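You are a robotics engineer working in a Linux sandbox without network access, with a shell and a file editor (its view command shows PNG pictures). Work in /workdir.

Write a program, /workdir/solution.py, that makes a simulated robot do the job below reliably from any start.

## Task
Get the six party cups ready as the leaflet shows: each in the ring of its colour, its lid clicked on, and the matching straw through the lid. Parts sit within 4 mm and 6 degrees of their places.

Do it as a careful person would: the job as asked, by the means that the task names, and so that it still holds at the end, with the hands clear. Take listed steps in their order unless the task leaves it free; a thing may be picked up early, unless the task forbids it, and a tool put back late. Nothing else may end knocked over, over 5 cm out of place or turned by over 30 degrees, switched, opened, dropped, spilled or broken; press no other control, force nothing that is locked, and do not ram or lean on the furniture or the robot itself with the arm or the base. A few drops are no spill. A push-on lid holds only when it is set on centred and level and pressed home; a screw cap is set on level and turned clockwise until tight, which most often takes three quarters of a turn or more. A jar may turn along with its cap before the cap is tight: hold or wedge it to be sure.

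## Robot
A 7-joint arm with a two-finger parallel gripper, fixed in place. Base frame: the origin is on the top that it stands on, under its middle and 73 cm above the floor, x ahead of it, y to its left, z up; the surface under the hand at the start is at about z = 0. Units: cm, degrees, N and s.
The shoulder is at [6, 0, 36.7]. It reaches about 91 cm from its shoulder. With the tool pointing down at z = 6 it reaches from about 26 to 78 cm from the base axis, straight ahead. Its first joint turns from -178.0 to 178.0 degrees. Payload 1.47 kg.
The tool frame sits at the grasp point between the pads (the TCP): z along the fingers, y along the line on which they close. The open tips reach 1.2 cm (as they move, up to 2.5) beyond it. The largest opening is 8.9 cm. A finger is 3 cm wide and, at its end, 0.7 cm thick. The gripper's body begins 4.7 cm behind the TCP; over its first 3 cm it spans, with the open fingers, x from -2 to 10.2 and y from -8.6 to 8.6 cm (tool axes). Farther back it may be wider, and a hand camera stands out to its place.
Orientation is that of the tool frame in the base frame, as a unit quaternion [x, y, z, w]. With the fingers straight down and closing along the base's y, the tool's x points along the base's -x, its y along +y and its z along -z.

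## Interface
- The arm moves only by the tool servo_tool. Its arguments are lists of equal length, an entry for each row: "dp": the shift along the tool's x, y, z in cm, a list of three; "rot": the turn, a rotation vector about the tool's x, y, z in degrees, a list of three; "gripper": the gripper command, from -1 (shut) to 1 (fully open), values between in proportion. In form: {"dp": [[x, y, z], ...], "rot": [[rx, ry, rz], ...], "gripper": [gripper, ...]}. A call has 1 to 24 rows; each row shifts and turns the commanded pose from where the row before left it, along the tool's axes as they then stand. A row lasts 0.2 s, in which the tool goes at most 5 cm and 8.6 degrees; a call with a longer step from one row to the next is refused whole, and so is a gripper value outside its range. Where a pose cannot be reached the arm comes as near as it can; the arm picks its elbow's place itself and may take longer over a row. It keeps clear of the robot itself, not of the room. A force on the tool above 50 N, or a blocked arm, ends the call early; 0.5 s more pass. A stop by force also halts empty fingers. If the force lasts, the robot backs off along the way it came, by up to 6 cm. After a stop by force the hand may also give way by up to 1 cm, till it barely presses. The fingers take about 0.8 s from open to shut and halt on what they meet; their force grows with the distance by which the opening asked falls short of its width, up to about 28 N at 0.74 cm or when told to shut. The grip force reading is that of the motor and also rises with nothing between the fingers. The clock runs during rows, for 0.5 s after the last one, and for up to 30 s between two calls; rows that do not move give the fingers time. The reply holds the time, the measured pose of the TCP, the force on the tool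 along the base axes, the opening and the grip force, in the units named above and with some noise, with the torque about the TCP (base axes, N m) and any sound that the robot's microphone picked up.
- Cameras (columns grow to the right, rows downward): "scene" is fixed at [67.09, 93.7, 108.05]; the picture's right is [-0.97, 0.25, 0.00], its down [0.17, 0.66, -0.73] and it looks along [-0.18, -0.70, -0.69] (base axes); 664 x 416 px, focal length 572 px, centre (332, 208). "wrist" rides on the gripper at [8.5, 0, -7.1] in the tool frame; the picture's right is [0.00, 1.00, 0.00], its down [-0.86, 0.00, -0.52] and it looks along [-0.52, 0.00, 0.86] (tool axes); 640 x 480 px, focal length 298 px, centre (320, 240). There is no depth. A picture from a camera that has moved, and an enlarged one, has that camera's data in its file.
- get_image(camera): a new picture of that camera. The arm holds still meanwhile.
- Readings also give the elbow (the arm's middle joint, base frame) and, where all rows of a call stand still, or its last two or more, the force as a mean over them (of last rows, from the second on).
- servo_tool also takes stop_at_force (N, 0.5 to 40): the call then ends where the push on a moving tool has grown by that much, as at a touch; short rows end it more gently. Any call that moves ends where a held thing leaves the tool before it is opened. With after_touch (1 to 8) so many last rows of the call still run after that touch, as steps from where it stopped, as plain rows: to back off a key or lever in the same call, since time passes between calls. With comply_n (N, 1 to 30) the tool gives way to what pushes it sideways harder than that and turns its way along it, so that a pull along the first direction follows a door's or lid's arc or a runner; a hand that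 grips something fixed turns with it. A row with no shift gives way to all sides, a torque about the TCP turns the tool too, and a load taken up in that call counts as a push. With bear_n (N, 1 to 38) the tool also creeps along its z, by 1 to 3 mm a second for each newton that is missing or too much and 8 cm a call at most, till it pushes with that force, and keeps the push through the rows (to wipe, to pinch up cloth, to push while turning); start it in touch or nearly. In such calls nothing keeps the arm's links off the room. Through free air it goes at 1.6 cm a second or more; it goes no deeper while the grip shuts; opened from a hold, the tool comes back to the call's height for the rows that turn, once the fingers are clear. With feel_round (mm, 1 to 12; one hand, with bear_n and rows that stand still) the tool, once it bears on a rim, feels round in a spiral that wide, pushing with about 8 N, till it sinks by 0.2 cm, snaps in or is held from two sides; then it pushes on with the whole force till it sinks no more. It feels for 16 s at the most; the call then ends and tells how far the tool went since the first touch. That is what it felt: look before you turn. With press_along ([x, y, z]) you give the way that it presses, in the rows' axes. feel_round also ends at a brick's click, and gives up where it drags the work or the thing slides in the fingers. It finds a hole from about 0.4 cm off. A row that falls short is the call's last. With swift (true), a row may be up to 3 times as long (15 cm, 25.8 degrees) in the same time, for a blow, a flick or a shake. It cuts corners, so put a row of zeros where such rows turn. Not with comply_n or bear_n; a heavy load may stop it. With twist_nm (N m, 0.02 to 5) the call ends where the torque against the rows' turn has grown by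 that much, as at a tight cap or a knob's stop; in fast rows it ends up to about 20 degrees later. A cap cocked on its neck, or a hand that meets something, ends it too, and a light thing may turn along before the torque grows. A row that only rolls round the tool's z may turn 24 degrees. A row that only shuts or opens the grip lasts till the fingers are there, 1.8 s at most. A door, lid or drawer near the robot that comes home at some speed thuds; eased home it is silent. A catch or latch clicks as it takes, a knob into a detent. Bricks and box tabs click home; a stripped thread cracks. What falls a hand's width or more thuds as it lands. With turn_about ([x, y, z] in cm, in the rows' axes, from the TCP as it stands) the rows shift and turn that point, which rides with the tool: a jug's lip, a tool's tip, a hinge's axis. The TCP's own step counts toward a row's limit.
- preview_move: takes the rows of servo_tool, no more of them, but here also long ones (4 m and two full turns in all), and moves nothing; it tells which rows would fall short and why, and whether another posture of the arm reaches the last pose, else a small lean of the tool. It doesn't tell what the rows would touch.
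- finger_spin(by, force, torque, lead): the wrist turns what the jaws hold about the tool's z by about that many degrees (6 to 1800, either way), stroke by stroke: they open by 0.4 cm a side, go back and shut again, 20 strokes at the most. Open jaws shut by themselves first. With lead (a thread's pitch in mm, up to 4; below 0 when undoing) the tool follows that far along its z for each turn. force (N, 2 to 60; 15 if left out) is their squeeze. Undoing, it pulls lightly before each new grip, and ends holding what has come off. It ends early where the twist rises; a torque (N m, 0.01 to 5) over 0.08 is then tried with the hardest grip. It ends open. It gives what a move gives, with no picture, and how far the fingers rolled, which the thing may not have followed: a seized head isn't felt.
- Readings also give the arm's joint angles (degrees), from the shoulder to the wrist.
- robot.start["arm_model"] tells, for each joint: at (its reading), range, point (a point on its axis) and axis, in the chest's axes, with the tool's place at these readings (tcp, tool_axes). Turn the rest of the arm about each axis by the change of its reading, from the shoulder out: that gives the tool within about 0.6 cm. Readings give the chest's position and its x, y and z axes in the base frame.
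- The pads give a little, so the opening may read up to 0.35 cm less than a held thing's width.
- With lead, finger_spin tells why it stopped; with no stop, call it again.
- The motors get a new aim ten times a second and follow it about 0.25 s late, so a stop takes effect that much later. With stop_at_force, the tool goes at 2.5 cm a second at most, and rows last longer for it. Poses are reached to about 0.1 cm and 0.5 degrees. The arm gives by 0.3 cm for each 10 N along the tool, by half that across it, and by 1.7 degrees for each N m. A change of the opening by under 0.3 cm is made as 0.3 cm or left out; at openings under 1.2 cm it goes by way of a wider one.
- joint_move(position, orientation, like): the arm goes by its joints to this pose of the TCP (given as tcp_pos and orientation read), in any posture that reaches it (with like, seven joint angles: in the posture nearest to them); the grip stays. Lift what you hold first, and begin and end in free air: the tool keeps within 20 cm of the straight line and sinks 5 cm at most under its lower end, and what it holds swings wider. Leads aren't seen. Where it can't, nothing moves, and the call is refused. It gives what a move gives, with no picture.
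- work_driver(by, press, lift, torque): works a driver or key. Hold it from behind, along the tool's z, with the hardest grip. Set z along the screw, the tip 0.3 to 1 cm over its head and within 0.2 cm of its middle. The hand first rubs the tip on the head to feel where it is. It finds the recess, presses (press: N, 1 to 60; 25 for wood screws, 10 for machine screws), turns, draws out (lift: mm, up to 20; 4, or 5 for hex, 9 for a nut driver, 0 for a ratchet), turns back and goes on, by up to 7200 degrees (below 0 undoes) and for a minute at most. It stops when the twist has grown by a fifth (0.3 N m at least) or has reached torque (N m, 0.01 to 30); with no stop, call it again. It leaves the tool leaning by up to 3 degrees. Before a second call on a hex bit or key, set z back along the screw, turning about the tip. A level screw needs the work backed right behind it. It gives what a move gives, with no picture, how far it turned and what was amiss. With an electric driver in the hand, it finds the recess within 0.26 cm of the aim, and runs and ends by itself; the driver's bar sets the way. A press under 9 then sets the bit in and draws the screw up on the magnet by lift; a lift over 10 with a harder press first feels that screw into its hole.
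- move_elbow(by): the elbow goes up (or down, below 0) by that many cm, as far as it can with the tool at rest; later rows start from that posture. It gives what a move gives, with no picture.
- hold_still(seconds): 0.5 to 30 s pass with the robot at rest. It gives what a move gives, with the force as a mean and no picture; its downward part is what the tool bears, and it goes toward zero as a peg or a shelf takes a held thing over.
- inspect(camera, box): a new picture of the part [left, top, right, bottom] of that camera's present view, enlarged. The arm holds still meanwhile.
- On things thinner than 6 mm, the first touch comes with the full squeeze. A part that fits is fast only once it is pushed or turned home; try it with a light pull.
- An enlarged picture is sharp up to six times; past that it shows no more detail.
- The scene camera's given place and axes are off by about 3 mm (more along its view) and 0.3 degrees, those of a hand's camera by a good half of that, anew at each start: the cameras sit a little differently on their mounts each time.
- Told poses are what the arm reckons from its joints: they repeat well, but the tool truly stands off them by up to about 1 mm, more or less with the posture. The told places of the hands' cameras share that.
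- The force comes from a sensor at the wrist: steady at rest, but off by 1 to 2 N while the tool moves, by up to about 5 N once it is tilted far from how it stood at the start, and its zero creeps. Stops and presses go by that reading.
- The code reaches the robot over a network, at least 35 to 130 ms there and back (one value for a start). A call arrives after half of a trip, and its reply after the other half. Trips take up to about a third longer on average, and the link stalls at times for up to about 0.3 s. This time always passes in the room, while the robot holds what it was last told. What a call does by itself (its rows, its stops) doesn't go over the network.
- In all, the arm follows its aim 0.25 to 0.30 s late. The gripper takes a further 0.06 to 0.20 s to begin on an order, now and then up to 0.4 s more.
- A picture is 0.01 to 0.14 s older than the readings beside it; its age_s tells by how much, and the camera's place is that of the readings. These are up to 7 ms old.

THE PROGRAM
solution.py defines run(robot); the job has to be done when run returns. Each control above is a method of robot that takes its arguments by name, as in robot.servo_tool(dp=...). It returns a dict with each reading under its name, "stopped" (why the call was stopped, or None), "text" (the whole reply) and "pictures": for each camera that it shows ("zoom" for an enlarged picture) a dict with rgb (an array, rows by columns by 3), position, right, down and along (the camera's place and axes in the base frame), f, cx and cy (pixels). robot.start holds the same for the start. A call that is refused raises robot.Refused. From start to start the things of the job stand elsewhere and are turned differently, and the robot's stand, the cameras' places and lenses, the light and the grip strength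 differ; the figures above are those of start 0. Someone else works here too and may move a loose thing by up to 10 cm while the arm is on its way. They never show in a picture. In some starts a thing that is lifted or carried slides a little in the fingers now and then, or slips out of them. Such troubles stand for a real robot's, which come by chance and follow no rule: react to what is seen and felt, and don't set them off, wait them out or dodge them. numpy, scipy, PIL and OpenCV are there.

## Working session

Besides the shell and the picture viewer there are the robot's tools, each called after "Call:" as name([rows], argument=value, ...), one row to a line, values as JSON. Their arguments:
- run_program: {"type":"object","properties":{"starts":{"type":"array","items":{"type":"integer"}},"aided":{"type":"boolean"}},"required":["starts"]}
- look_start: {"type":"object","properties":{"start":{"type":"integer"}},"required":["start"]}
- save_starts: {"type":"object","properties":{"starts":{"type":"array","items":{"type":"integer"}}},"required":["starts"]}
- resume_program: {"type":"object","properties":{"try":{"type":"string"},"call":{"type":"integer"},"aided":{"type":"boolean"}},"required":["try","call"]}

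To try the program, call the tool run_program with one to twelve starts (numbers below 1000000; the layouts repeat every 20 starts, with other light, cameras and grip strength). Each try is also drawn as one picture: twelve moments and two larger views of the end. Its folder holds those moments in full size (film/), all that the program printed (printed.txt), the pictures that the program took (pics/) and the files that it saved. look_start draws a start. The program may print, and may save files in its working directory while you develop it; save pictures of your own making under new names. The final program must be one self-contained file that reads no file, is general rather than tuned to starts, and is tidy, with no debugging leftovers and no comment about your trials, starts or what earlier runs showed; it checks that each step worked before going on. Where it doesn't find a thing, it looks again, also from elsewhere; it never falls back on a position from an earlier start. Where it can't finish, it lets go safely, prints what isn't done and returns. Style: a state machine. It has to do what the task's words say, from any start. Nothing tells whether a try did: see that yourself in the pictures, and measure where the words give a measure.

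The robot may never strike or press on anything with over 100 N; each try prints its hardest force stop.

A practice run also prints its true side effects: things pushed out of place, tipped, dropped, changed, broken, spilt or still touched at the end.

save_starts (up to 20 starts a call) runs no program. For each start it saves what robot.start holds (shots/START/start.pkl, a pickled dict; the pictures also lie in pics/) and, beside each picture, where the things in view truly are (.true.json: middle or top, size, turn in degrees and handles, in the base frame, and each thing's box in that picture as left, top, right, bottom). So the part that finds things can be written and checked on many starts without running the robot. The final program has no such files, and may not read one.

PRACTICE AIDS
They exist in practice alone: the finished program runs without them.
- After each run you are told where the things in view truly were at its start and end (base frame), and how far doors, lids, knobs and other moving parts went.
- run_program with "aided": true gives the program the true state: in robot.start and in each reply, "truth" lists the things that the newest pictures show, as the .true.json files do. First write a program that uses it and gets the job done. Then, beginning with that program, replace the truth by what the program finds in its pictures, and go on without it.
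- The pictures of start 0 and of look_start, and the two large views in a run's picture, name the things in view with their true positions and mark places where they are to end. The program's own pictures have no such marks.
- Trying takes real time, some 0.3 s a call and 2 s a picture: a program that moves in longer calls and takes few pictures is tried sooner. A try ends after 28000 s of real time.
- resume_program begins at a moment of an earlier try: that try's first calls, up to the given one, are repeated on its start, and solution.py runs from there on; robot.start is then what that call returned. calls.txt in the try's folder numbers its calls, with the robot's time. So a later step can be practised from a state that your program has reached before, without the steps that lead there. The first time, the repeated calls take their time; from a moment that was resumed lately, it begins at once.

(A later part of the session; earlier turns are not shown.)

Call:
resume_program(try="020_start7", call=372, aided=true)

```text
start 7: the program ran to its end; ended at 693 s after 95 calls; force stops 0; side effects: none; picture: runs/022_start7/film.png
truly, at the start (base frame, cm): cup carrier middle [42.2, 1.2, 2.9], turned -29.0 degrees; party cup middle [48.8, 26.7, 4.6], turned -145.0 degrees; party straw middle [34.1, -26.8, 8.1], turned -135.0 degrees; party cup middle [82.1, 26.2, 4.9], turned -120.0 degrees; party straw middle [24.7, -36.1, 8.1], turned -135.0 degrees; party cup middle [68.5, 17.7, 4.9], turned 47.0 degrees; party straw middle [40.3, -20.6, 8.1], turned -135.0 degrees; party cup middle [71.6, 35.6, 4.9], turned -18.0 degrees; party straw middle [27.8, -33.0, 8.1], turned -135.0 degrees; party cup middle [59.0, 34.4, 4.9], turned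 -4.0 degrees; party straw middle [37.2, -23.7, 8.1], turned -135.0 degrees; party cup middle [55.9, 16.7, 4.9], turned -99.0 degrees; party straw middle [30.9, -29.9, 8.1], turned -135.0 degrees; cup lid middle [23.7, -6.1, 1.7], turned -135.0 degrees; cup lid middle [17.0, -12.7, 1.7], turned -135.0 degrees; cup lid middle [10.3, -19.4, 1.7], turned -135.0 degrees
truly, at the end (base frame, cm): cup carrier middle [42.3, 1.2, 2.9], turned -29.0 degrees; party cup middle [37.2, 8.8, 6.5], turned -175.0 degrees; party straw middle [34.1, -26.8, 8.1], turned -135.0 degrees; party cup middle [44.2, 4.9, 6.5], turned 150.0 degrees; party straw middle [24.7, -36.1, 8.1], turned -135.0 degrees; party cup middle [51.4, 0.8, 6.5], turned 29.0 degrees; party straw middle [35.3, -15.2, 2.9], turned -111.0 degrees; party cup middle [33.0, 1.6, 6.5], turned 62.0 degrees; party straw middle [27.8, -33.0, 8.1], turned -135.0 degrees; party cup middle [40.2, -2.5, 6.5], turned -109.0 degrees; party straw middle [37.2, -23.7, 8.1], turned -135.0 degrees; party cup middle [47.2, -6.5, 6.5], turned -91.0 degrees; party straw middle [30.9, -29.9, 8.1], turned -135.0 degrees; cup lid middle [44.2, 4.9, 11.1], turned -79.0 degrees; cup lid middle [37.2, 8.8, 11.1], turned -91.0 degrees; cup lid middle [40.2, -2.5, 11.1], turned -44.0 degrees
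stopped by the trouble limit
```

```bash
cd /workdir && cat > dev/tr.sh <<'E'
#!/bin/bash
# tr.sh RUN from to : compact trace
f=$(ls -d /workdir/runs/$1*)/trace.txt
sed -n "/#$2 /,/#$3 /p" $f | sed 's/ q\[[^]]*\]//; s/ cpu.*//; s/servo //; s/ t[0-9]* p/ p/; s/  */ /g; s/the force on the tool changed by as much as was asked.*/force/; s/true tilt/tt/' | grep -v "picture$" | cut -c1-${4:-150}
E
chmod +x dev/tr.sh; python3 dev/sum.py 022; dev/tr.sh 022 375 425
```

```text
022_start7 rel 0 catch  snap 0 pinch 2:0.6 cpu 19 | stopped by the trouble limit
      #402 thread_straw yellow straw: the straw does not go down
      #421 thread_straw yellow straw: the straw does not go down
      #438 thread_straw yellow straw: the straw does not go down
      #457 thread_straw yellow straw: the straw does not go down
      #458 put_down yellow straw
      #467 approach yellow straw: the yellow straw is not where it was
 #375 n15 p[ 40.47 -20.53 22.37] F[-0.1 -0.4 0.1] g2.65/0.1 
 locate yellow straw [ 40.45 -20.63 0.6 ] tilt 0.2 s0.62 err [ 0.12 -0.01 0. ] tt 0 True
 grasp lean 0 grounded False cost 0.60
== take ('straw', 'yellow')
 #377 n4 p[ 40.4 -20.54 19.29] F[-0.3 -0.6 0.3] g2.65/0.0 
 #378 n11 p[ 40.36 -20.52 14.76] F[-0.2 -0.4 0.1] g2.65/0.1 
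 locate yellow straw [ 40.43 -20.65 0.6 ] tilt 0.4 s0.73 err [ 0.11 -0.01 0. ] tt 0 True
 #380 n2 p[ 40.35 -20.64 14.76] F[-0.2 -0.4 0.2] g2.65/0.0 
 #381 n1 p[ 40.35 -20.64 14.76] F[-0.2 -0.4 0.3] g1.45/0.1 
 #382 n1 p[ 40.35 -20.64 14.75] F[-0.2 -0.4 0.3] g0.88/0.1 
 #383 n1 p[ 40.35 -20.64 14.75] F[-0.2 -0.4 0.3] g1.35/0.1 
 #384 n1 p[ 40.44 -20.64 14.75] F[-0.2 -0.4 0.3] g0.75/0.6 
 #385 n6 p[ 40.43 -20.65 22.28] F[-0.4 -0.5 0.1] g0.75/0.4 
== carry ('straw', 'yellow')
 #387 n10 p[49.38 0.86 33.8 ] F[-0.2 -0.7 0.1] g0.75/0.3 
 check_hold yellow straw [-0.1 -0.12 14.12] tilt 179.0 s0.75 axis [ 0.62 0.74 -57.29] err [ 0.18 -0.03 -0. ] tt 1 True
 check_carrier [42.28 1.21] -28.9 s0.63 True
 check_placed lid [51.39 0.8 9.99] tilt 0.8 s0.79 err [ 7.19 -4.11 0.01] tt 0 True
== line_up ('straw', 'yellow')
 #389 n2 p[51.4 0.77 33.76] F[-0.2 -0.5 0. ] g0.75/0.7 
 #390 n5 p[51.28 0.81 27.93] F[-0.2 -0.4 0.1] g0.75/0.8 
== aim_straw ('straw', 'yellow')
 check_hold yellow straw [ 0.65 -0.14 14.1 ] tilt 177.5 s0.87 axis [ -2.4 0.47 -57.25] err [0.47 0.03 0.08] tt 0 True
 check_placed lid [51.39 0.82 10. ] tilt 0.5 s0.77 err [ 7.2 -4.07 0.03] tt 0 True
 #392 n2 p[51.7 0.82 26.87] F[ 0. -0.6 0.1] g0.75/0.7 
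 #393 n2 p[51.69 0.82 26.87] F[-0.1 -0.6 0.1] g0.75/0.7 
 #394 n2 p[51.67 0.82 26.98] F[ 0. -0.5 0.1] g0.75/0.3 
 #395 n2 p[51.76 0.8 27. ] F[-0.2 -0.5 0.1] g0.75/0.4 
== thread_straw ('straw', 'yellow')
 #396 n4 p[51.76 0.8 27. ] F[-0.2 -0.6 0.2] g0.75/0.4 
 #397 n14 p[51.09 0.76 25.38] F[-0.1 -0.5 0.5] g0.75/0.0 
 #398 n4 p[51.1 0.76 25.38] F[-0.1 -0.5 0.3] g0.75/0.3 
 #399 n6 p[51.32 0.81 24.7 ] F[-0.2 -0.4 0.7] g0.75/0.1 
 #400 n4 p[51.33 0.81 24.7 ] F[-0.2 -0.4 0.4] g0.75/0.2 
 enters True
 #402 n19 p[51.34 0.84 22.55] F[-0.2 -0.6 0.7] g0.75/0.9 stopped in row 7: force
!! trouble the straw does not go down
== recover ('straw', 'yellow')
 #403 n7 p[51.32 0.79 33.85] F[-0.2 -0.5 0. ] g0.75/0.6 
 check_hold yellow straw [-2.28 -0.13 13.94] tilt 171.0 s0.66 axis [ 8.99 0.63 -56.59] err [-1.05 -0.06 -3.68] tt 4 False
== carry ('straw', 'yellow')
 #406 n8 p[48.99 -0.49 33.73] F[-0.2 -0.3 0.1] g0.75/0.3 
 #407 move_ n0 p[48.99 -0.54 33.7 ] F[-0.3 -0.5 -0.1] g0.75/0.1 
 check_hold yellow straw [-2.7 -0.13 14.78] tilt 169.6 s0.76 axis [ 10.33 0.99 -56.35] err [-0.58 -0.44 -4.69] tt 4 True
 check_carrier [42.26 1.2 ] -28.9 s0.60 True
 check_placed lid [51.39 0.76 10.01] tilt 0.6 s0.84 err [-0.01 -0.05 0.03] tt 0 True
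== line_up ('straw', 'yellow')
 #409 n4 p[51.39 0.88 33.71] F[-0.4 -0.6 0. ] g0.75/0.8 
 #410 n4 p[51.25 0.8 28.86] F[-0.1 -0.5 0. ] g0.75/0.2 
== aim_straw ('straw', 'yellow')
 check_hold yellow straw [-2.67 -0.11 14.85] tilt 169.6 s0.67 axis [ 10.29 0.73 -56.36] err [-0.48 -0.43 -4.79] tt 5 True
 check_placed lid [51.4 0.78 10.01] tilt 0.3 s0.80 err [-0. -0.03 0.03] tt 0 True
 #412 n2 p[51.58 0.99 27.82] F[-0.2 -0.3 0. ] g0.75/0.7 
 #413 n2 p[51.56 0.98 27.93] F[-0.4 -0.3 0. ] g0.75/0.4 
 #414 n2 p[51.45 0.93 27.92] F[-0.3 -0.2 0. ] g0.75/0.6 
== thread_straw ('straw', 'yellow')
 #415 n4 p[51.46 0.93 27.93] F[-0.2 -0.3 0. ] g0.75/0.8 
 #416 n13 p[51.15 0.69 26.38] F[-0.2 -0.4 -0.1] g0.75/0.5 
 #417 n4 p[51.15 0.69 26.39] F[-0.2 -0.4 -0.1] g0.75/0.1 
 #418 n6 p[51.29 0.78 25.66] F[-0.4 -0.4 -0.2] g0.75/0.6 
 #419 n4 p[51.28 0.78 25.67] F[-0.5 -0.4 -0.2] g0.75/0.6 
 enters True
 #421 n19 p[51.29 0.79 22.53] F[-0.4 -0.5 0.3] g0.75/0.5 stopped in row 9: force
!! trouble the straw does not go down
== recover ('straw', 'yellow')
 #422 n7 p[51.27 0.98 33.72] F[-0.3 -0.6 -0.2] g0.75/0.8 
 check_hold yellow straw [-2.81 -0.11 14.85] tilt 169.0 s0.76 axis [ 10.9 0.48 -56.25] err [-0.49 -0.33 -4.77] tt 6 True
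== carry ('straw', 'yellow')
 #425 n2 p[48.81 -0.87 34.66] F[-0.1 -0.3 -0.4] g0.75/0.6 
```

```bash
cd /workdir; ls; ls src dev; wc -l src/*; cat build.sh; cat src/a_head.py src/b_view.py
```

```text
__pycache__
build.sh
dev
pics
runs
shots
solution.py
src
src_w3
start0
view
dev:
base_x.py
cal.pkl
collect.py
common.py
ed.py
kin.py
load.py
mont.py
offs.pkl
replay.py
resume.py
sum.py
t1.py
t10.py
t11.py
t12.py
t13.py
t14.py
t15.py
t16.py
t17.py
t18.py
t19.py
t2.py
t3.py
t4.py
t5.py
t6.py
t7.py
t8.py
t8b.py
t8c.py
t8d.py
t9.py
tr.sh
world.pkl

src:
a_head.py
b_view.py
c_parts.py
d_plan.py
e_scene.py
f_hand.py
g_job.py
z_debug.py
  211 src/a_head.py
  321 src/b_view.py
  401 src/c_parts.py
  323 src/d_plan.py
   97 src/e_scene.py
  135 src/f_hand.py
  417 src/g_job.py
   92 src/z_debug.py
 1997 total
#!/bin/bash
cd /workdir
if [ "$1" = final ]; then cat src/[a-h]_*.py > solution.py; else cat src/[a-h]_*.py src/z_debug.py > solution.py; fi
python3 -m py_compile solution.py && wc -l solution.py
"""Party cup set: six cups into their rings, six lids clicked on, six straws through the lids.

Things are found by fitting their known shapes to pictures of the wrist camera, whose mount is
calibrated on the carrier's rings. Grasps and routes are checked against a model of the hand, the
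arm and all that was seen. A state machine takes the leaflet's steps in order and checks each one.
Units: cm, degrees, N; base frame unless said otherwise.
"""
from collections import Counter
from contextlib import suppress
from dataclasses import dataclass
from itertools import combinations

import cv2
import numpy as np
from scipy.optimize import linear_sum_assignment
from scipy.spatial.transform import Rotation

# The set. Heights of a part are measured from its foot along its axis.
KINDS = ("cup", "lid", "straw")
COLOURS = ("yellow", "orange", "red", "purple", "blue", "green")
HUES = {"red": (-14, 11), "orange": (15, 33), "yellow": (40, 68),
        "green": (95, 170), "blue": (195, 235), "purple": (248, 305)}
SATURATION = {"red": 0.52, "orange": 0.62, "yellow": 0.53, "green": 0.33, "blue": 0.40, "purple": 0.30}
SLOTS = {"red": (-8.2, 4.2), "orange": (0.0, 4.2), "yellow": (8.2, 4.2),
         "green": (-8.2, -4.2), "blue": (0.0, -4.2), "purple": (8.2, -4.2)}
MAT_TOP = 0.6
CARRIER_HALF, CARRIER_TOP, CARRIER_FLOOR = (13.5, 8.8), 5.8, 2.2
RING_INNER, RING_OUTER = 2.65, 3.6
CUP_HEIGHT, CUP_RIM, CUP_FOOT, CUP_WALL = 8.5, 2.9, 2.26, 0.16
CUP_FLOOR = (2.19, 0.4)
LID_RADIUS, LID_DISC, LID_HEIGHT, HUB_RADIUS = 3.16, 0.945, 2.245, 1.4
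LID_PROFILE = np.array([(3.0, 0.0), (LID_RADIUS, 0.0), (LID_RADIUS, 0.69), (3.045, LID_DISC), (HUB_RADIUS, LID_DISC),
                        (HUB_RADIUS, 2.14), (1.3, LID_HEIGHT), (0.675, LID_HEIGHT), (0.47, 2.04)])
STRAW_LENGTH, STRAW_RADIUS, STRAW_BORE = 15.0, 0.4, 0.33
RACK_TOP, RACK_PITCH = 4.1, 4.4
RIM_LEVEL, LID_RESTING, LID_SEATED, STRAW_SEATED = 10.7, 10.1, 9.97, 2.6
LEAFLET_WIDTH, LEAFLET_HEIGHT, LEAFLET_SLOPE = 42.0, 29.7, 60.0

# The robot.
SHOULDER = np.array([6.0, 0.0, 36.7])
FULL_GAP = 8.9
CAMERA_AT = np.array([8.5, 0.0, -7.1])
LINE_OF_SIGHT = np.array([-0.36, 0.0, 0.933])

# Handling: a part's width, the fingers' opening round it, the opening asked to hold it, how much a
# slanted grasp is disliked, and how far short of a grasp the hand stops to look.
WIDTH = {"cup": 5.6, "lid": 2.8, "straw": 0.7}
OPENING = {"cup": 7.3, "lid": 4.3, "straw": 2.6}
SQUEEZE = {"cup": 5.25, "lid": 0.0}
LEAN_PRICE = {"cup": 0.35, "lid": 0.9, "straw": 0.5}
STANDOFF = 7.5
PINCHES = (0.8, 0.78, 0.76, 0.74, 0.74) + (0.72,) * 7 + (0.7,) * 8
CONVINCING = {"cup": 0.35, "lid": 0.55, "straw": 0.3}

EX, EY, EZ = np.eye(3)
TOOL_DOWN = np.diag([1.0, -1.0, -1.0])


class Trouble(Exception):
    """A step that did not go as it should."""


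# ---------------------------------------------------------------- geometry

def unit(v):
    v = np.asarray(v, float)
    return v / np.maximum(np.linalg.norm(v, axis=-1, keepdims=True), 1e-12)


def turn(rotvec):
    """Matrix of a rotation vector in degrees."""
    return Rotation.from_rotvec(np.asarray(rotvec, float), degrees=True).as_matrix()


def turn_of(matrix):
    return Rotation.from_matrix(matrix).as_rotvec(degrees=True)


def angle_between(a, b):
    return float(np.degrees(np.arccos(np.clip(unit(a) @ unit(b), -1, 1))))


def align(a, b):
    """The least rotation that takes direction a to direction b."""
    normal = np.cross(a, b)
    if np.linalg.norm(normal) < 1e-9:
        normal = across(a)[0]
    return turn(unit(normal) * angle_between(a, b))


def across(axis):
    """Two unit vectors square to the axis and to each other."""
    first = unit(np.cross(axis, EY if abs(axis[1]) < 0.8 else EX))
    return first, np.cross(axis, first)


def wrap(degrees):
    return (degrees + 180.0) % 360.0 - 180.0


def heading(degrees):
    return np.array([np.cos(np.radians(degrees)), np.sin(np.radians(degrees)), 0.0])


def bearing(point):
    """Direction of a point as seen from the arm's first axis."""
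    return float(np.degrees(np.arctan2(point[1] - SHOULDER[1], point[0] - SHOULDER[0])))


def reach(point):
    return float(np.hypot(point[0] - SHOULDER[0], point[1] - SHOULDER[1]))


def apart(a, b):
    """Distance seen from above."""
    return float(np.hypot(a[0] - b[0], a[1] - b[1]))


def tool_axes(yaw, lean):
    """Fingers down and the camera on the side of yaw; lean swings the fingers to that side."""
    return turn(np.multiply.outer(yaw, EZ)) @ turn(np.multiply.outer(lean, -EY)) @ TOOL_DOWN


def tip_reach(gap):
    """How far the finger tips lie beyond the TCP; the fingers swing on 5.5 cm links."""
    return np.sqrt(5.5 ** 2 - (gap / 2 - 0.9) ** 2) - 3.0


@dataclass
class Pose:
    """A place and the axes there; or a stack of these."""
    p: np.ndarray
    R: np.ndarray

    def to_base(self, points):
        return np.asarray(points) @ self.R.T + self.p

    def to_local(self, points):
        return (np.asarray(points) - self.p) @ self.R

    def moved(self, shift):
        return Pose(self.p + shift, self.R)

    def backed(self, distance):
        return self.moved(-distance * self.R[..., 2])

    def __getitem__(self, index):
        return Pose(self.p[index], self.R[index])


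@dataclass(eq=False)
class Part:
    """A cup, lid or straw: the middle of its foot, its axis, and how well a picture bore it out."""
    kind: str
    colour: str
    foot: np.ndarray
    axis: np.ndarray
    score: float = 0.0

    def at(self, height):
        return self.foot + np.multiply.outer(height, self.axis)

    @property
    def name(self):
        return f"{self.colour} {self.kind}" if self.colour else self.kind

    @property
    def length(self):
        return {"cup": CUP_HEIGHT, "lid": LID_HEIGHT, "straw": STRAW_LENGTH}[self.kind]

    @property
    def middle(self):
        return self.at(self.length / 2)

    @property
    def top(self):
        return self.at(self.length)

    @property
    def tilt(self):
        return angle_between(self.axis, EZ)

    def placed(self, foot, axis):
        return Part(self.kind, self.colour, np.asarray(foot, float), unit(axis), self.score)

    def swung(self, point, rotvec):
        R = turn(rotvec)
        return self.placed(point + R @ (self.foot - point), R @ self.axis)

    def flipped(self):
        return self.placed(self.top, -self.axis)

    def seen_from(self, pose):
        return self.placed(pose.to_local(self.foot), self.axis @ pose.R)

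    def carried_by(self, pose):
        return self.placed(pose.to_base(self.foot), pose.R @ self.axis)


@dataclass
class Fixture:
    """The carrier, the rack or the leaflet: where it stands and how it is turned."""
    centre: np.ndarray
    yaw: float
    score: float = 0.0

    def at(self, x, y, z):
        return np.r_[self.centre[:2], z] + x * heading(self.yaw) + y * heading(self.yaw + 90)

    def slot(self, colour, z=CARRIER_TOP):
        return self.at(*SLOTS[colour], z)


# ---------------------------------------------------------------- pictures

def ramp(x, low, high):
    return np.clip((x - low) / (high - low), 0, 1)


def sample(image, uv, outside=0.0):
    """Bilinear values of an image at picture coordinates of any shape."""
    flat = np.nan_to_num(uv.reshape(-1, 2) - 0.5).clip(-1e4, 1e4).astype(np.float32)
    count = len(flat)
    grid = np.zeros((max(-(-count // 1024), 1) * 1024, 2), np.float32)
    grid[:count] = flat
    values = cv2.remap(image, grid.reshape(-1, 1024, 2), None, cv2.INTER_LINEAR,
                       borderMode=cv2.BORDER_CONSTANT, borderValue=outside)
    return values.reshape(-1, *image.shape[2:])[:count].reshape(uv.shape[:-1] + image.shape[2:])


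def box_corners(xs, ys, zs):
    return np.array([[x, y, z] for x in xs for y in ys for z in zs], float)


def hand_hulls(gap):
    """Convex pieces of the hand that the wrist camera can see, in the tool frame."""
    tip, half = tip_reach(gap), gap / 2
    pieces = [box_corners((-2, 2.1), (-5.2, 5.2), (-6.5, -4.6))]
    for side in (1, -1):
        pad = box_corners((-1.55, 1.55), (side * half, side * (half + 0.8)), (tip - 4.0, tip))
        joint = box_corners((-1.6, 1.6), (side * half, side * (half + 2.1)), (tip - 5.4, tip - 3.7))
        links = box_corners((-1.6, 1.6), (side * min(half, 1.3), side * (half + 4.0)), (-6.5, tip - 6.0))
        pieces += [np.vstack([pad, joint[joint[:, 2] > tip - 4] * [0.6, 1, 1]]), np.vstack([joint, links])]
    return pieces


def told_pose(picture):
    axes = np.column_stack([picture[key] for key in ("right", "down", "along")])
    return Pose(np.asarray(picture["position"], float), Rotation.from_matrix(axes).as_matrix())


class Camera:
    """What is learnt about the wrist camera: its colour cast and how it sits on its mount."""

    def __init__(self):
        self.gains = np.ones(3, np.float32)
        self.mount = np.zeros(6)

    def balance(self, pictures):
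        """Find the greys, as the cluster of colours nearest to neutral, and make them neutral."""
        pixels = np.vstack([p["rgb"][::4, ::4].reshape(-1, 3) for p in pictures]).astype(float)
        pixels = pixels[(pixels.min(1) > 45) & (pixels.max(1) < 250)]
        tint = np.log(pixels[:, [0, 2]] / pixels[:, [1]])
        grey = np.zeros(2)
        for radius in (0.26, 0.22, 0.18, 0.14, 0.12, 0.12):
            near = np.linalg.norm(tint - grey, axis=1) < radius
            if near.any():
                grey = tint[near].mean(0)
        self.gains = np.exp([-grey[0], 0.0, -grey[1]]).astype(np.float32)


class View:
    """A wrist picture with its camera's pose, the tool's pose and a mask of what the hand hides."""

    def __init__(self, picture, tool, gap, camera):
        self.tool = tool
        self.f, self.centre = picture["f"], np.array([picture["cx"], picture["cy"]])
        self.told = told_pose(picture)
        self.remount(camera.mount)
        self.rgb = picture["rgb"].astype(np.float32) * camera.gains / 255
        self.tone = np.sqrt(cv2.GaussianBlur(self.rgb, (0, 0), 0.7))
        self.hsv = cv2.cvtColor(cv2.GaussianBlur(self.rgb, (0, 0), 0.8), cv2.COLOR_RGB2HSV)
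        self.maps = {}
        hand = self.outline([self.tool.to_base(hull) for hull in hand_hulls(gap)])
        margin = 2 * int(self.f / 100) + 1
        self.free = 1 - cv2.dilate(hand, np.ones((margin, margin), np.uint8)).astype(np.float32)

    def remount(self, mount):
        self.eye = Pose(self.told.to_base(mount[:3]), self.told.R @ turn(mount[3:]))

    def project(self, points):
        local = self.eye.to_local(points)
        return self.centre + self.f * local[..., :2] / np.maximum(local[..., 2:], 0.5)

    def ray(self, uv):
        return self.eye.R @ np.r_[(np.asarray(uv) - self.centre) / self.f, 1.0]

    def on_level(self, uv, z):
        """The point at height z that shows at these picture coordinates."""
        ray = self.ray(uv)
        return self.eye.p + ray * (z - self.eye.p[2]) / min(ray[2], -1e-3)

    def scale(self, point):
        """Pixels per cm at a point."""
        return self.f / max(self.eye.to_local(point)[2], 0.5)

    def sees(self, points):
        return sample(self.free, self.project(points)) > 0.99

    def outline(self, hulls):
        """A mask of the convex hulls of some sets of points."""
        mask = np.zeros(self.rgb.shape[:2], np.uint8)
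        for hull in hulls:
            uv = np.int32((self.project(hull).clip(-4000, 4000) - 0.5) * 8)
            cv2.fillConvexPoly(mask, cv2.convexHull(uv), 1, shift=3)
        return mask

    def shade(self, name):
        """How surely each pixel has one of the set's colours, or is "grey", from 0 to 1."""
        if name not in self.maps:
            hue, saturation, value = cv2.split(self.hsv)
            if name == "grey":
                shade = 1 - ramp(saturation, 0.22, 0.34)
            else:
                low, high = HUES[name]
                off = np.abs(wrap(hue - (low + high) / 2)) - (high - low) / 2
                shade = (1 - ramp(off, -2, 3)) * ramp(saturation, SATURATION[name] - 0.06, SATURATION[name] + 0.06)
            self.maps[name] = (shade * ramp(value, 0.03, 0.06)).astype(np.float32)
        return self.maps[name]

    def streaks(self, colour, width):
        """What has a colour and is narrower than this many pixels."""
        return cv2.morphologyEx(self.shade(colour), cv2.MORPH_TOPHAT, disc_kernel(width / 2))


def disc_kernel(radius):
    size = 2 * max(int(round(radius)), 1) + 1
    return cv2.getStructuringElement(cv2.MORPH_ELLIPSE, (size, size))


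def level_grid(centre, half, step, z):
    """Points of a level square; rows run along y and columns along x."""
    ticks = np.arange(-half, half + step / 2, step)
    x, y = np.meshgrid(centre[0] + ticks, centre[1] + ticks)
    return np.stack([x, y, np.full_like(x, z)], -1)


def annulus(inner, outer, step):
    ticks = np.arange(-round(outer / step), round(outer / step) + 1) * step
    radius = np.hypot(*np.meshgrid(ticks, ticks))
    kernel = ((radius >= inner) & (radius <= outer)).astype(np.float32)
    return kernel / kernel.sum()


def shifted(image, shift):
    """The value that lies this many cells away, for each cell of a map."""
    return cv2.warpAffine(image, np.float32([[1, 0, -shift[0]], [0, 1, -shift[1]]]), image.shape[::-1])


def convolve(image, kernel):
    return cv2.filter2D(image, -1, kernel, borderType=cv2.BORDER_CONSTANT)


# ---------------------------------------------------------------- fitting shapes to edges

@dataclass
class Edge:
    """Points on one edge of a shape, with the direction in which each leads off the shape.

    The shape's side of the edge should have the colour inside; where it has not, as on a glossy wall
    seen at a slant, the edge counts with the weight pale. A rising edge gets brighter off the shape.
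    """
    points: np.ndarray
    along: np.ndarray
    off: np.ndarray
    shown: np.ndarray
    inside: str = None
    outside_differs: bool = False
    contrast: float = 0.06
    pale: float = 0.0
    rising: bool = False


def circle(centre, axis, radius, count):
    """Points of a circle with their tangents and outward directions."""
    first, second = across(axis)
    angles = np.arange(count)[:, None] * 2 * np.pi / count
    radial = np.cos(angles) * first + np.sin(angles) * second
    return centre + radius * radial, np.cross(axis, radial), radial


def find_edge(view, edge, span):
    """Search across an edge for the step in the picture: its place, the way across and a weight."""
    uv = view.project(edge.points)
    along = unit(view.project(edge.points + 0.02 * edge.along) - uv)
    normal = along[:, ::-1] * [1, -1]
    normal *= np.where(np.sum(normal * (view.project(edge.points + 0.02 * edge.off) - uv), 1) < 0, -1, 1)[:, None]
    offsets = np.arange(-span - 3, span + 3.1, 0.5)
    probes = uv[:, None] + offsets[:, None] * normal[:, None]
    tone = sum(sample(view.tone, probes + side * along[:, None]) for side in (-1, 0, 1)) / 3
    step = np.linalg.norm(tone[:, 8:-4] - tone[:, 4:-8], axis=2)
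    gate = np.ones_like(step)
    if edge.rising:
        gate *= np.sum(tone[:, 8:-4] - tone[:, 4:-8], axis=2) > 0
    if edge.inside:
        shade = sample(view.shade(edge.inside), probes)
        gate *= edge.pale + (1 - edge.pale) * np.maximum(shade[:, 2:-10], shade[:, :-12])
        if edge.outside_differs:
            gate *= 1 - 0.7 * np.minimum(shade[:, 10:-2], shade[:, 12:])
    offsets = offsets[6:-6]
    rows = np.arange(len(uv))
    peaks = (step[:, 1:-1] >= step[:, :-2]) & (step[:, 1:-1] > step[:, 2:])
    merit = peaks * (np.sqrt(step) * gate * (1 - 0.5 * (offsets / span) ** 2))[:, 1:-1]
    best = merit.argmax(1) + 1
    left, middle, right = (step[rows, best + k] for k in (-1, 0, 1))
    offset = offsets[best] + 0.25 * (right - left) / np.maximum(2 * middle - left - right, 1e-6)
    usable = edge.shown & (sample(view.free, probes[:, [4, -5]]).min(1) > 0.99)
    weight = usable * peaks[rows, best - 1] * gate[rows, best] * ramp(middle / edge.contrast, 0.25, 1.0)
    return uv + offset.clip(-span, span)[:, None] * normal, normal, weight, usable


def fit_edges(views, shape, start, spread, spans, visible=None, pixel=0.5):
    """Fit shape(x, view), a list of edges, to pictures, with a prior of this spread round start.

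    Returns x and the share of the visible edge points that the pictures bear out.
    """
    start, spread = np.asarray(start, float), np.asarray(spread, float)
    x = start.copy()

    def misses(at, found):
        gaps = []
        for view, (targets, normals) in zip(views, found):
            points = np.vstack([edge.points for edge in shape(at, view)])
            gaps.append(np.sum((view.project(points) - targets) * normals, 1))
        return np.concatenate(gaps)

    for span in spans:
        hits = [[np.concatenate(column) for column in zip(*(find_edge(view, e, span) for e in (visible or shape)(x, view)))]
                for view in views]
        found = [hit[:2] for hit in hits]
        weight, usable = (np.concatenate([hit[k] for hit in hits]) for k in (2, 3))
        miss = misses(x, found)
        slopes = np.column_stack([(misses(x + 1e-3 * e, found) - miss) / 1e-3 for e in np.eye(len(x))])
        change = np.zeros(len(x))
        for width in np.geomspace(span / 2, max(span / 6, pixel), 5):
            w = weight / (1 + ((miss + slopes @ change) / width) ** 2) ** 2 / max(span / 3, 2 * pixel) ** 2
            normal = slopes.T @ (w[:, None] * slopes) + np.diag(spread ** -2.0)
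            change = -np.linalg.solve(normal, slopes.T @ (w * miss) + (x - start) / spread ** 2)
        x = x + change
    borne = weight * (np.abs(miss + slopes @ change) < 2.5 * pixel)
    return x, float(borne.sum() / max(usable.sum(), 0.25 * len(usable), 1))


def hidden_by(view, points, parts):
    """Which points lie behind one of these cups or lids, as the camera sees them."""
    hidden = np.zeros(len(points), bool)
    lines = points - view.eye.p
    for part in parts:
        low, high = {"cup": (CUP_FOOT, CUP_RIM), "lid": (LID_RADIUS, LID_RADIUS),
                     "straw": (STRAW_RADIUS, STRAW_RADIUS)}[part.kind]
        length = LID_DISC if part.kind == "lid" else part.length
        for share in np.linspace(0, 1, {"cup": 9, "lid": 2, "straw": 30}[part.kind]):
            centre = part.at(share * length) - view.eye.p
            facing = lines @ part.axis
            way = (centre @ part.axis) / np.where(np.abs(facing) < 1e-6, 1e-6, facing)
            off = np.linalg.norm(way[:, None] * lines - centre, axis=1)
            hidden |= (way > 0) & (way < 0.995) & (off < low + share * (high - low) + 0.15)
    return hidden


# ---------------------------------------------------------------- the carrier

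def ring_edges(carrier, view, parts):
    edges = []
    for colour in COLOURS:
        centre = carrier.slot(colour)
        filled = any(part.kind == "cup" and apart(part.foot, centre) < 1 for part in parts)
        for radius, sense in ((RING_OUTER, 1), (RING_INNER, -1))[:1 if filled else 2]:
            points, along, radial = circle(centre, EZ, radius, 36)
            edges.append(Edge(points, along, sense * radial, ~hidden_by(view, points, parts), colour, True, 0.08))
    return edges


def fit_carrier(views, guess, parts=(), spans=(6, 3, 2)):
    """Refine the carrier's pose; parts may hide it, and those that stand in it move with it."""
    def at(x):
        return Fixture(x[:2], x[2])

    def shape(x, view):
        return ring_edges(at(x), view, parts)

    x, score = fit_edges(views, shape, np.r_[guess.centre[:2], guess.yaw], (2, 2, 10), spans)
    return Fixture(x[:2], x[2], score)


def search_carrier(views, centre, half, step=0.5):
    """The pose at which the pattern of coloured rings shows best in the pictures."""
    grid = level_grid(centre, half, step, CARRIER_TOP)
    band, beyond = annulus(RING_INNER + 0.1, RING_OUTER - 0.1, step), annulus(RING_OUTER + 0.3, RING_OUTER + 1.1, step)
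    uvs = [view.project(grid) for view in views]
    frees = [sample(view.free, uv) * ramp(view.eye.p[2] / np.linalg.norm(grid - view.eye.p, axis=2), 0.45, 0.7)
             for view, uv in zip(views, uvs)]
    seen = sum(frees)
    rings = {}
    for colour in COLOURS:
        shade = sum(sample(view.shade(colour), uv) * free for view, uv, free in zip(views, uvs, frees))
        shade = (shade / np.maximum(seen, 0.5)).astype(np.float32)
        rings[colour] = np.sqrt(np.maximum(convolve(shade, band) - convolve(shade, beyond), 0))
    best = Fixture(np.asarray(centre[:2], float), 0.0)
    for yaw in range(-180, 180, 3):
        total = 0
        for colour in COLOURS:
            total = total + shifted(rings[colour], Fixture(np.zeros(2), yaw).slot(colour) / step)
        peak = np.unravel_index(total.argmax(), total.shape)
        if total[peak] / 6 > best.score:
            best = Fixture(grid[peak][:2], float(yaw), float(total[peak] / 6))
    return best


def calibrate(views, carrier, camera):
    """Find the camera's mount from pictures of the rings taken from several sides."""
    def shape(x, view):
        view.remount(x[3:])
        return ring_edges(Fixture(x[:2], x[2]), view, ())

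    start = np.r_[carrier.centre[:2], carrier.yaw, np.zeros(6)]
    x, score = fit_edges(views, shape, start, (2, 2, 10) + (0.2,) * 3 + (0.25,) * 3, (8, 6, 4, 2, 2))
    for view in views:
        view.remount(x[3:])
    if score > 0.6:
        camera.mount = x[3:]
    return Fixture(x[:2], x[2], score)
```

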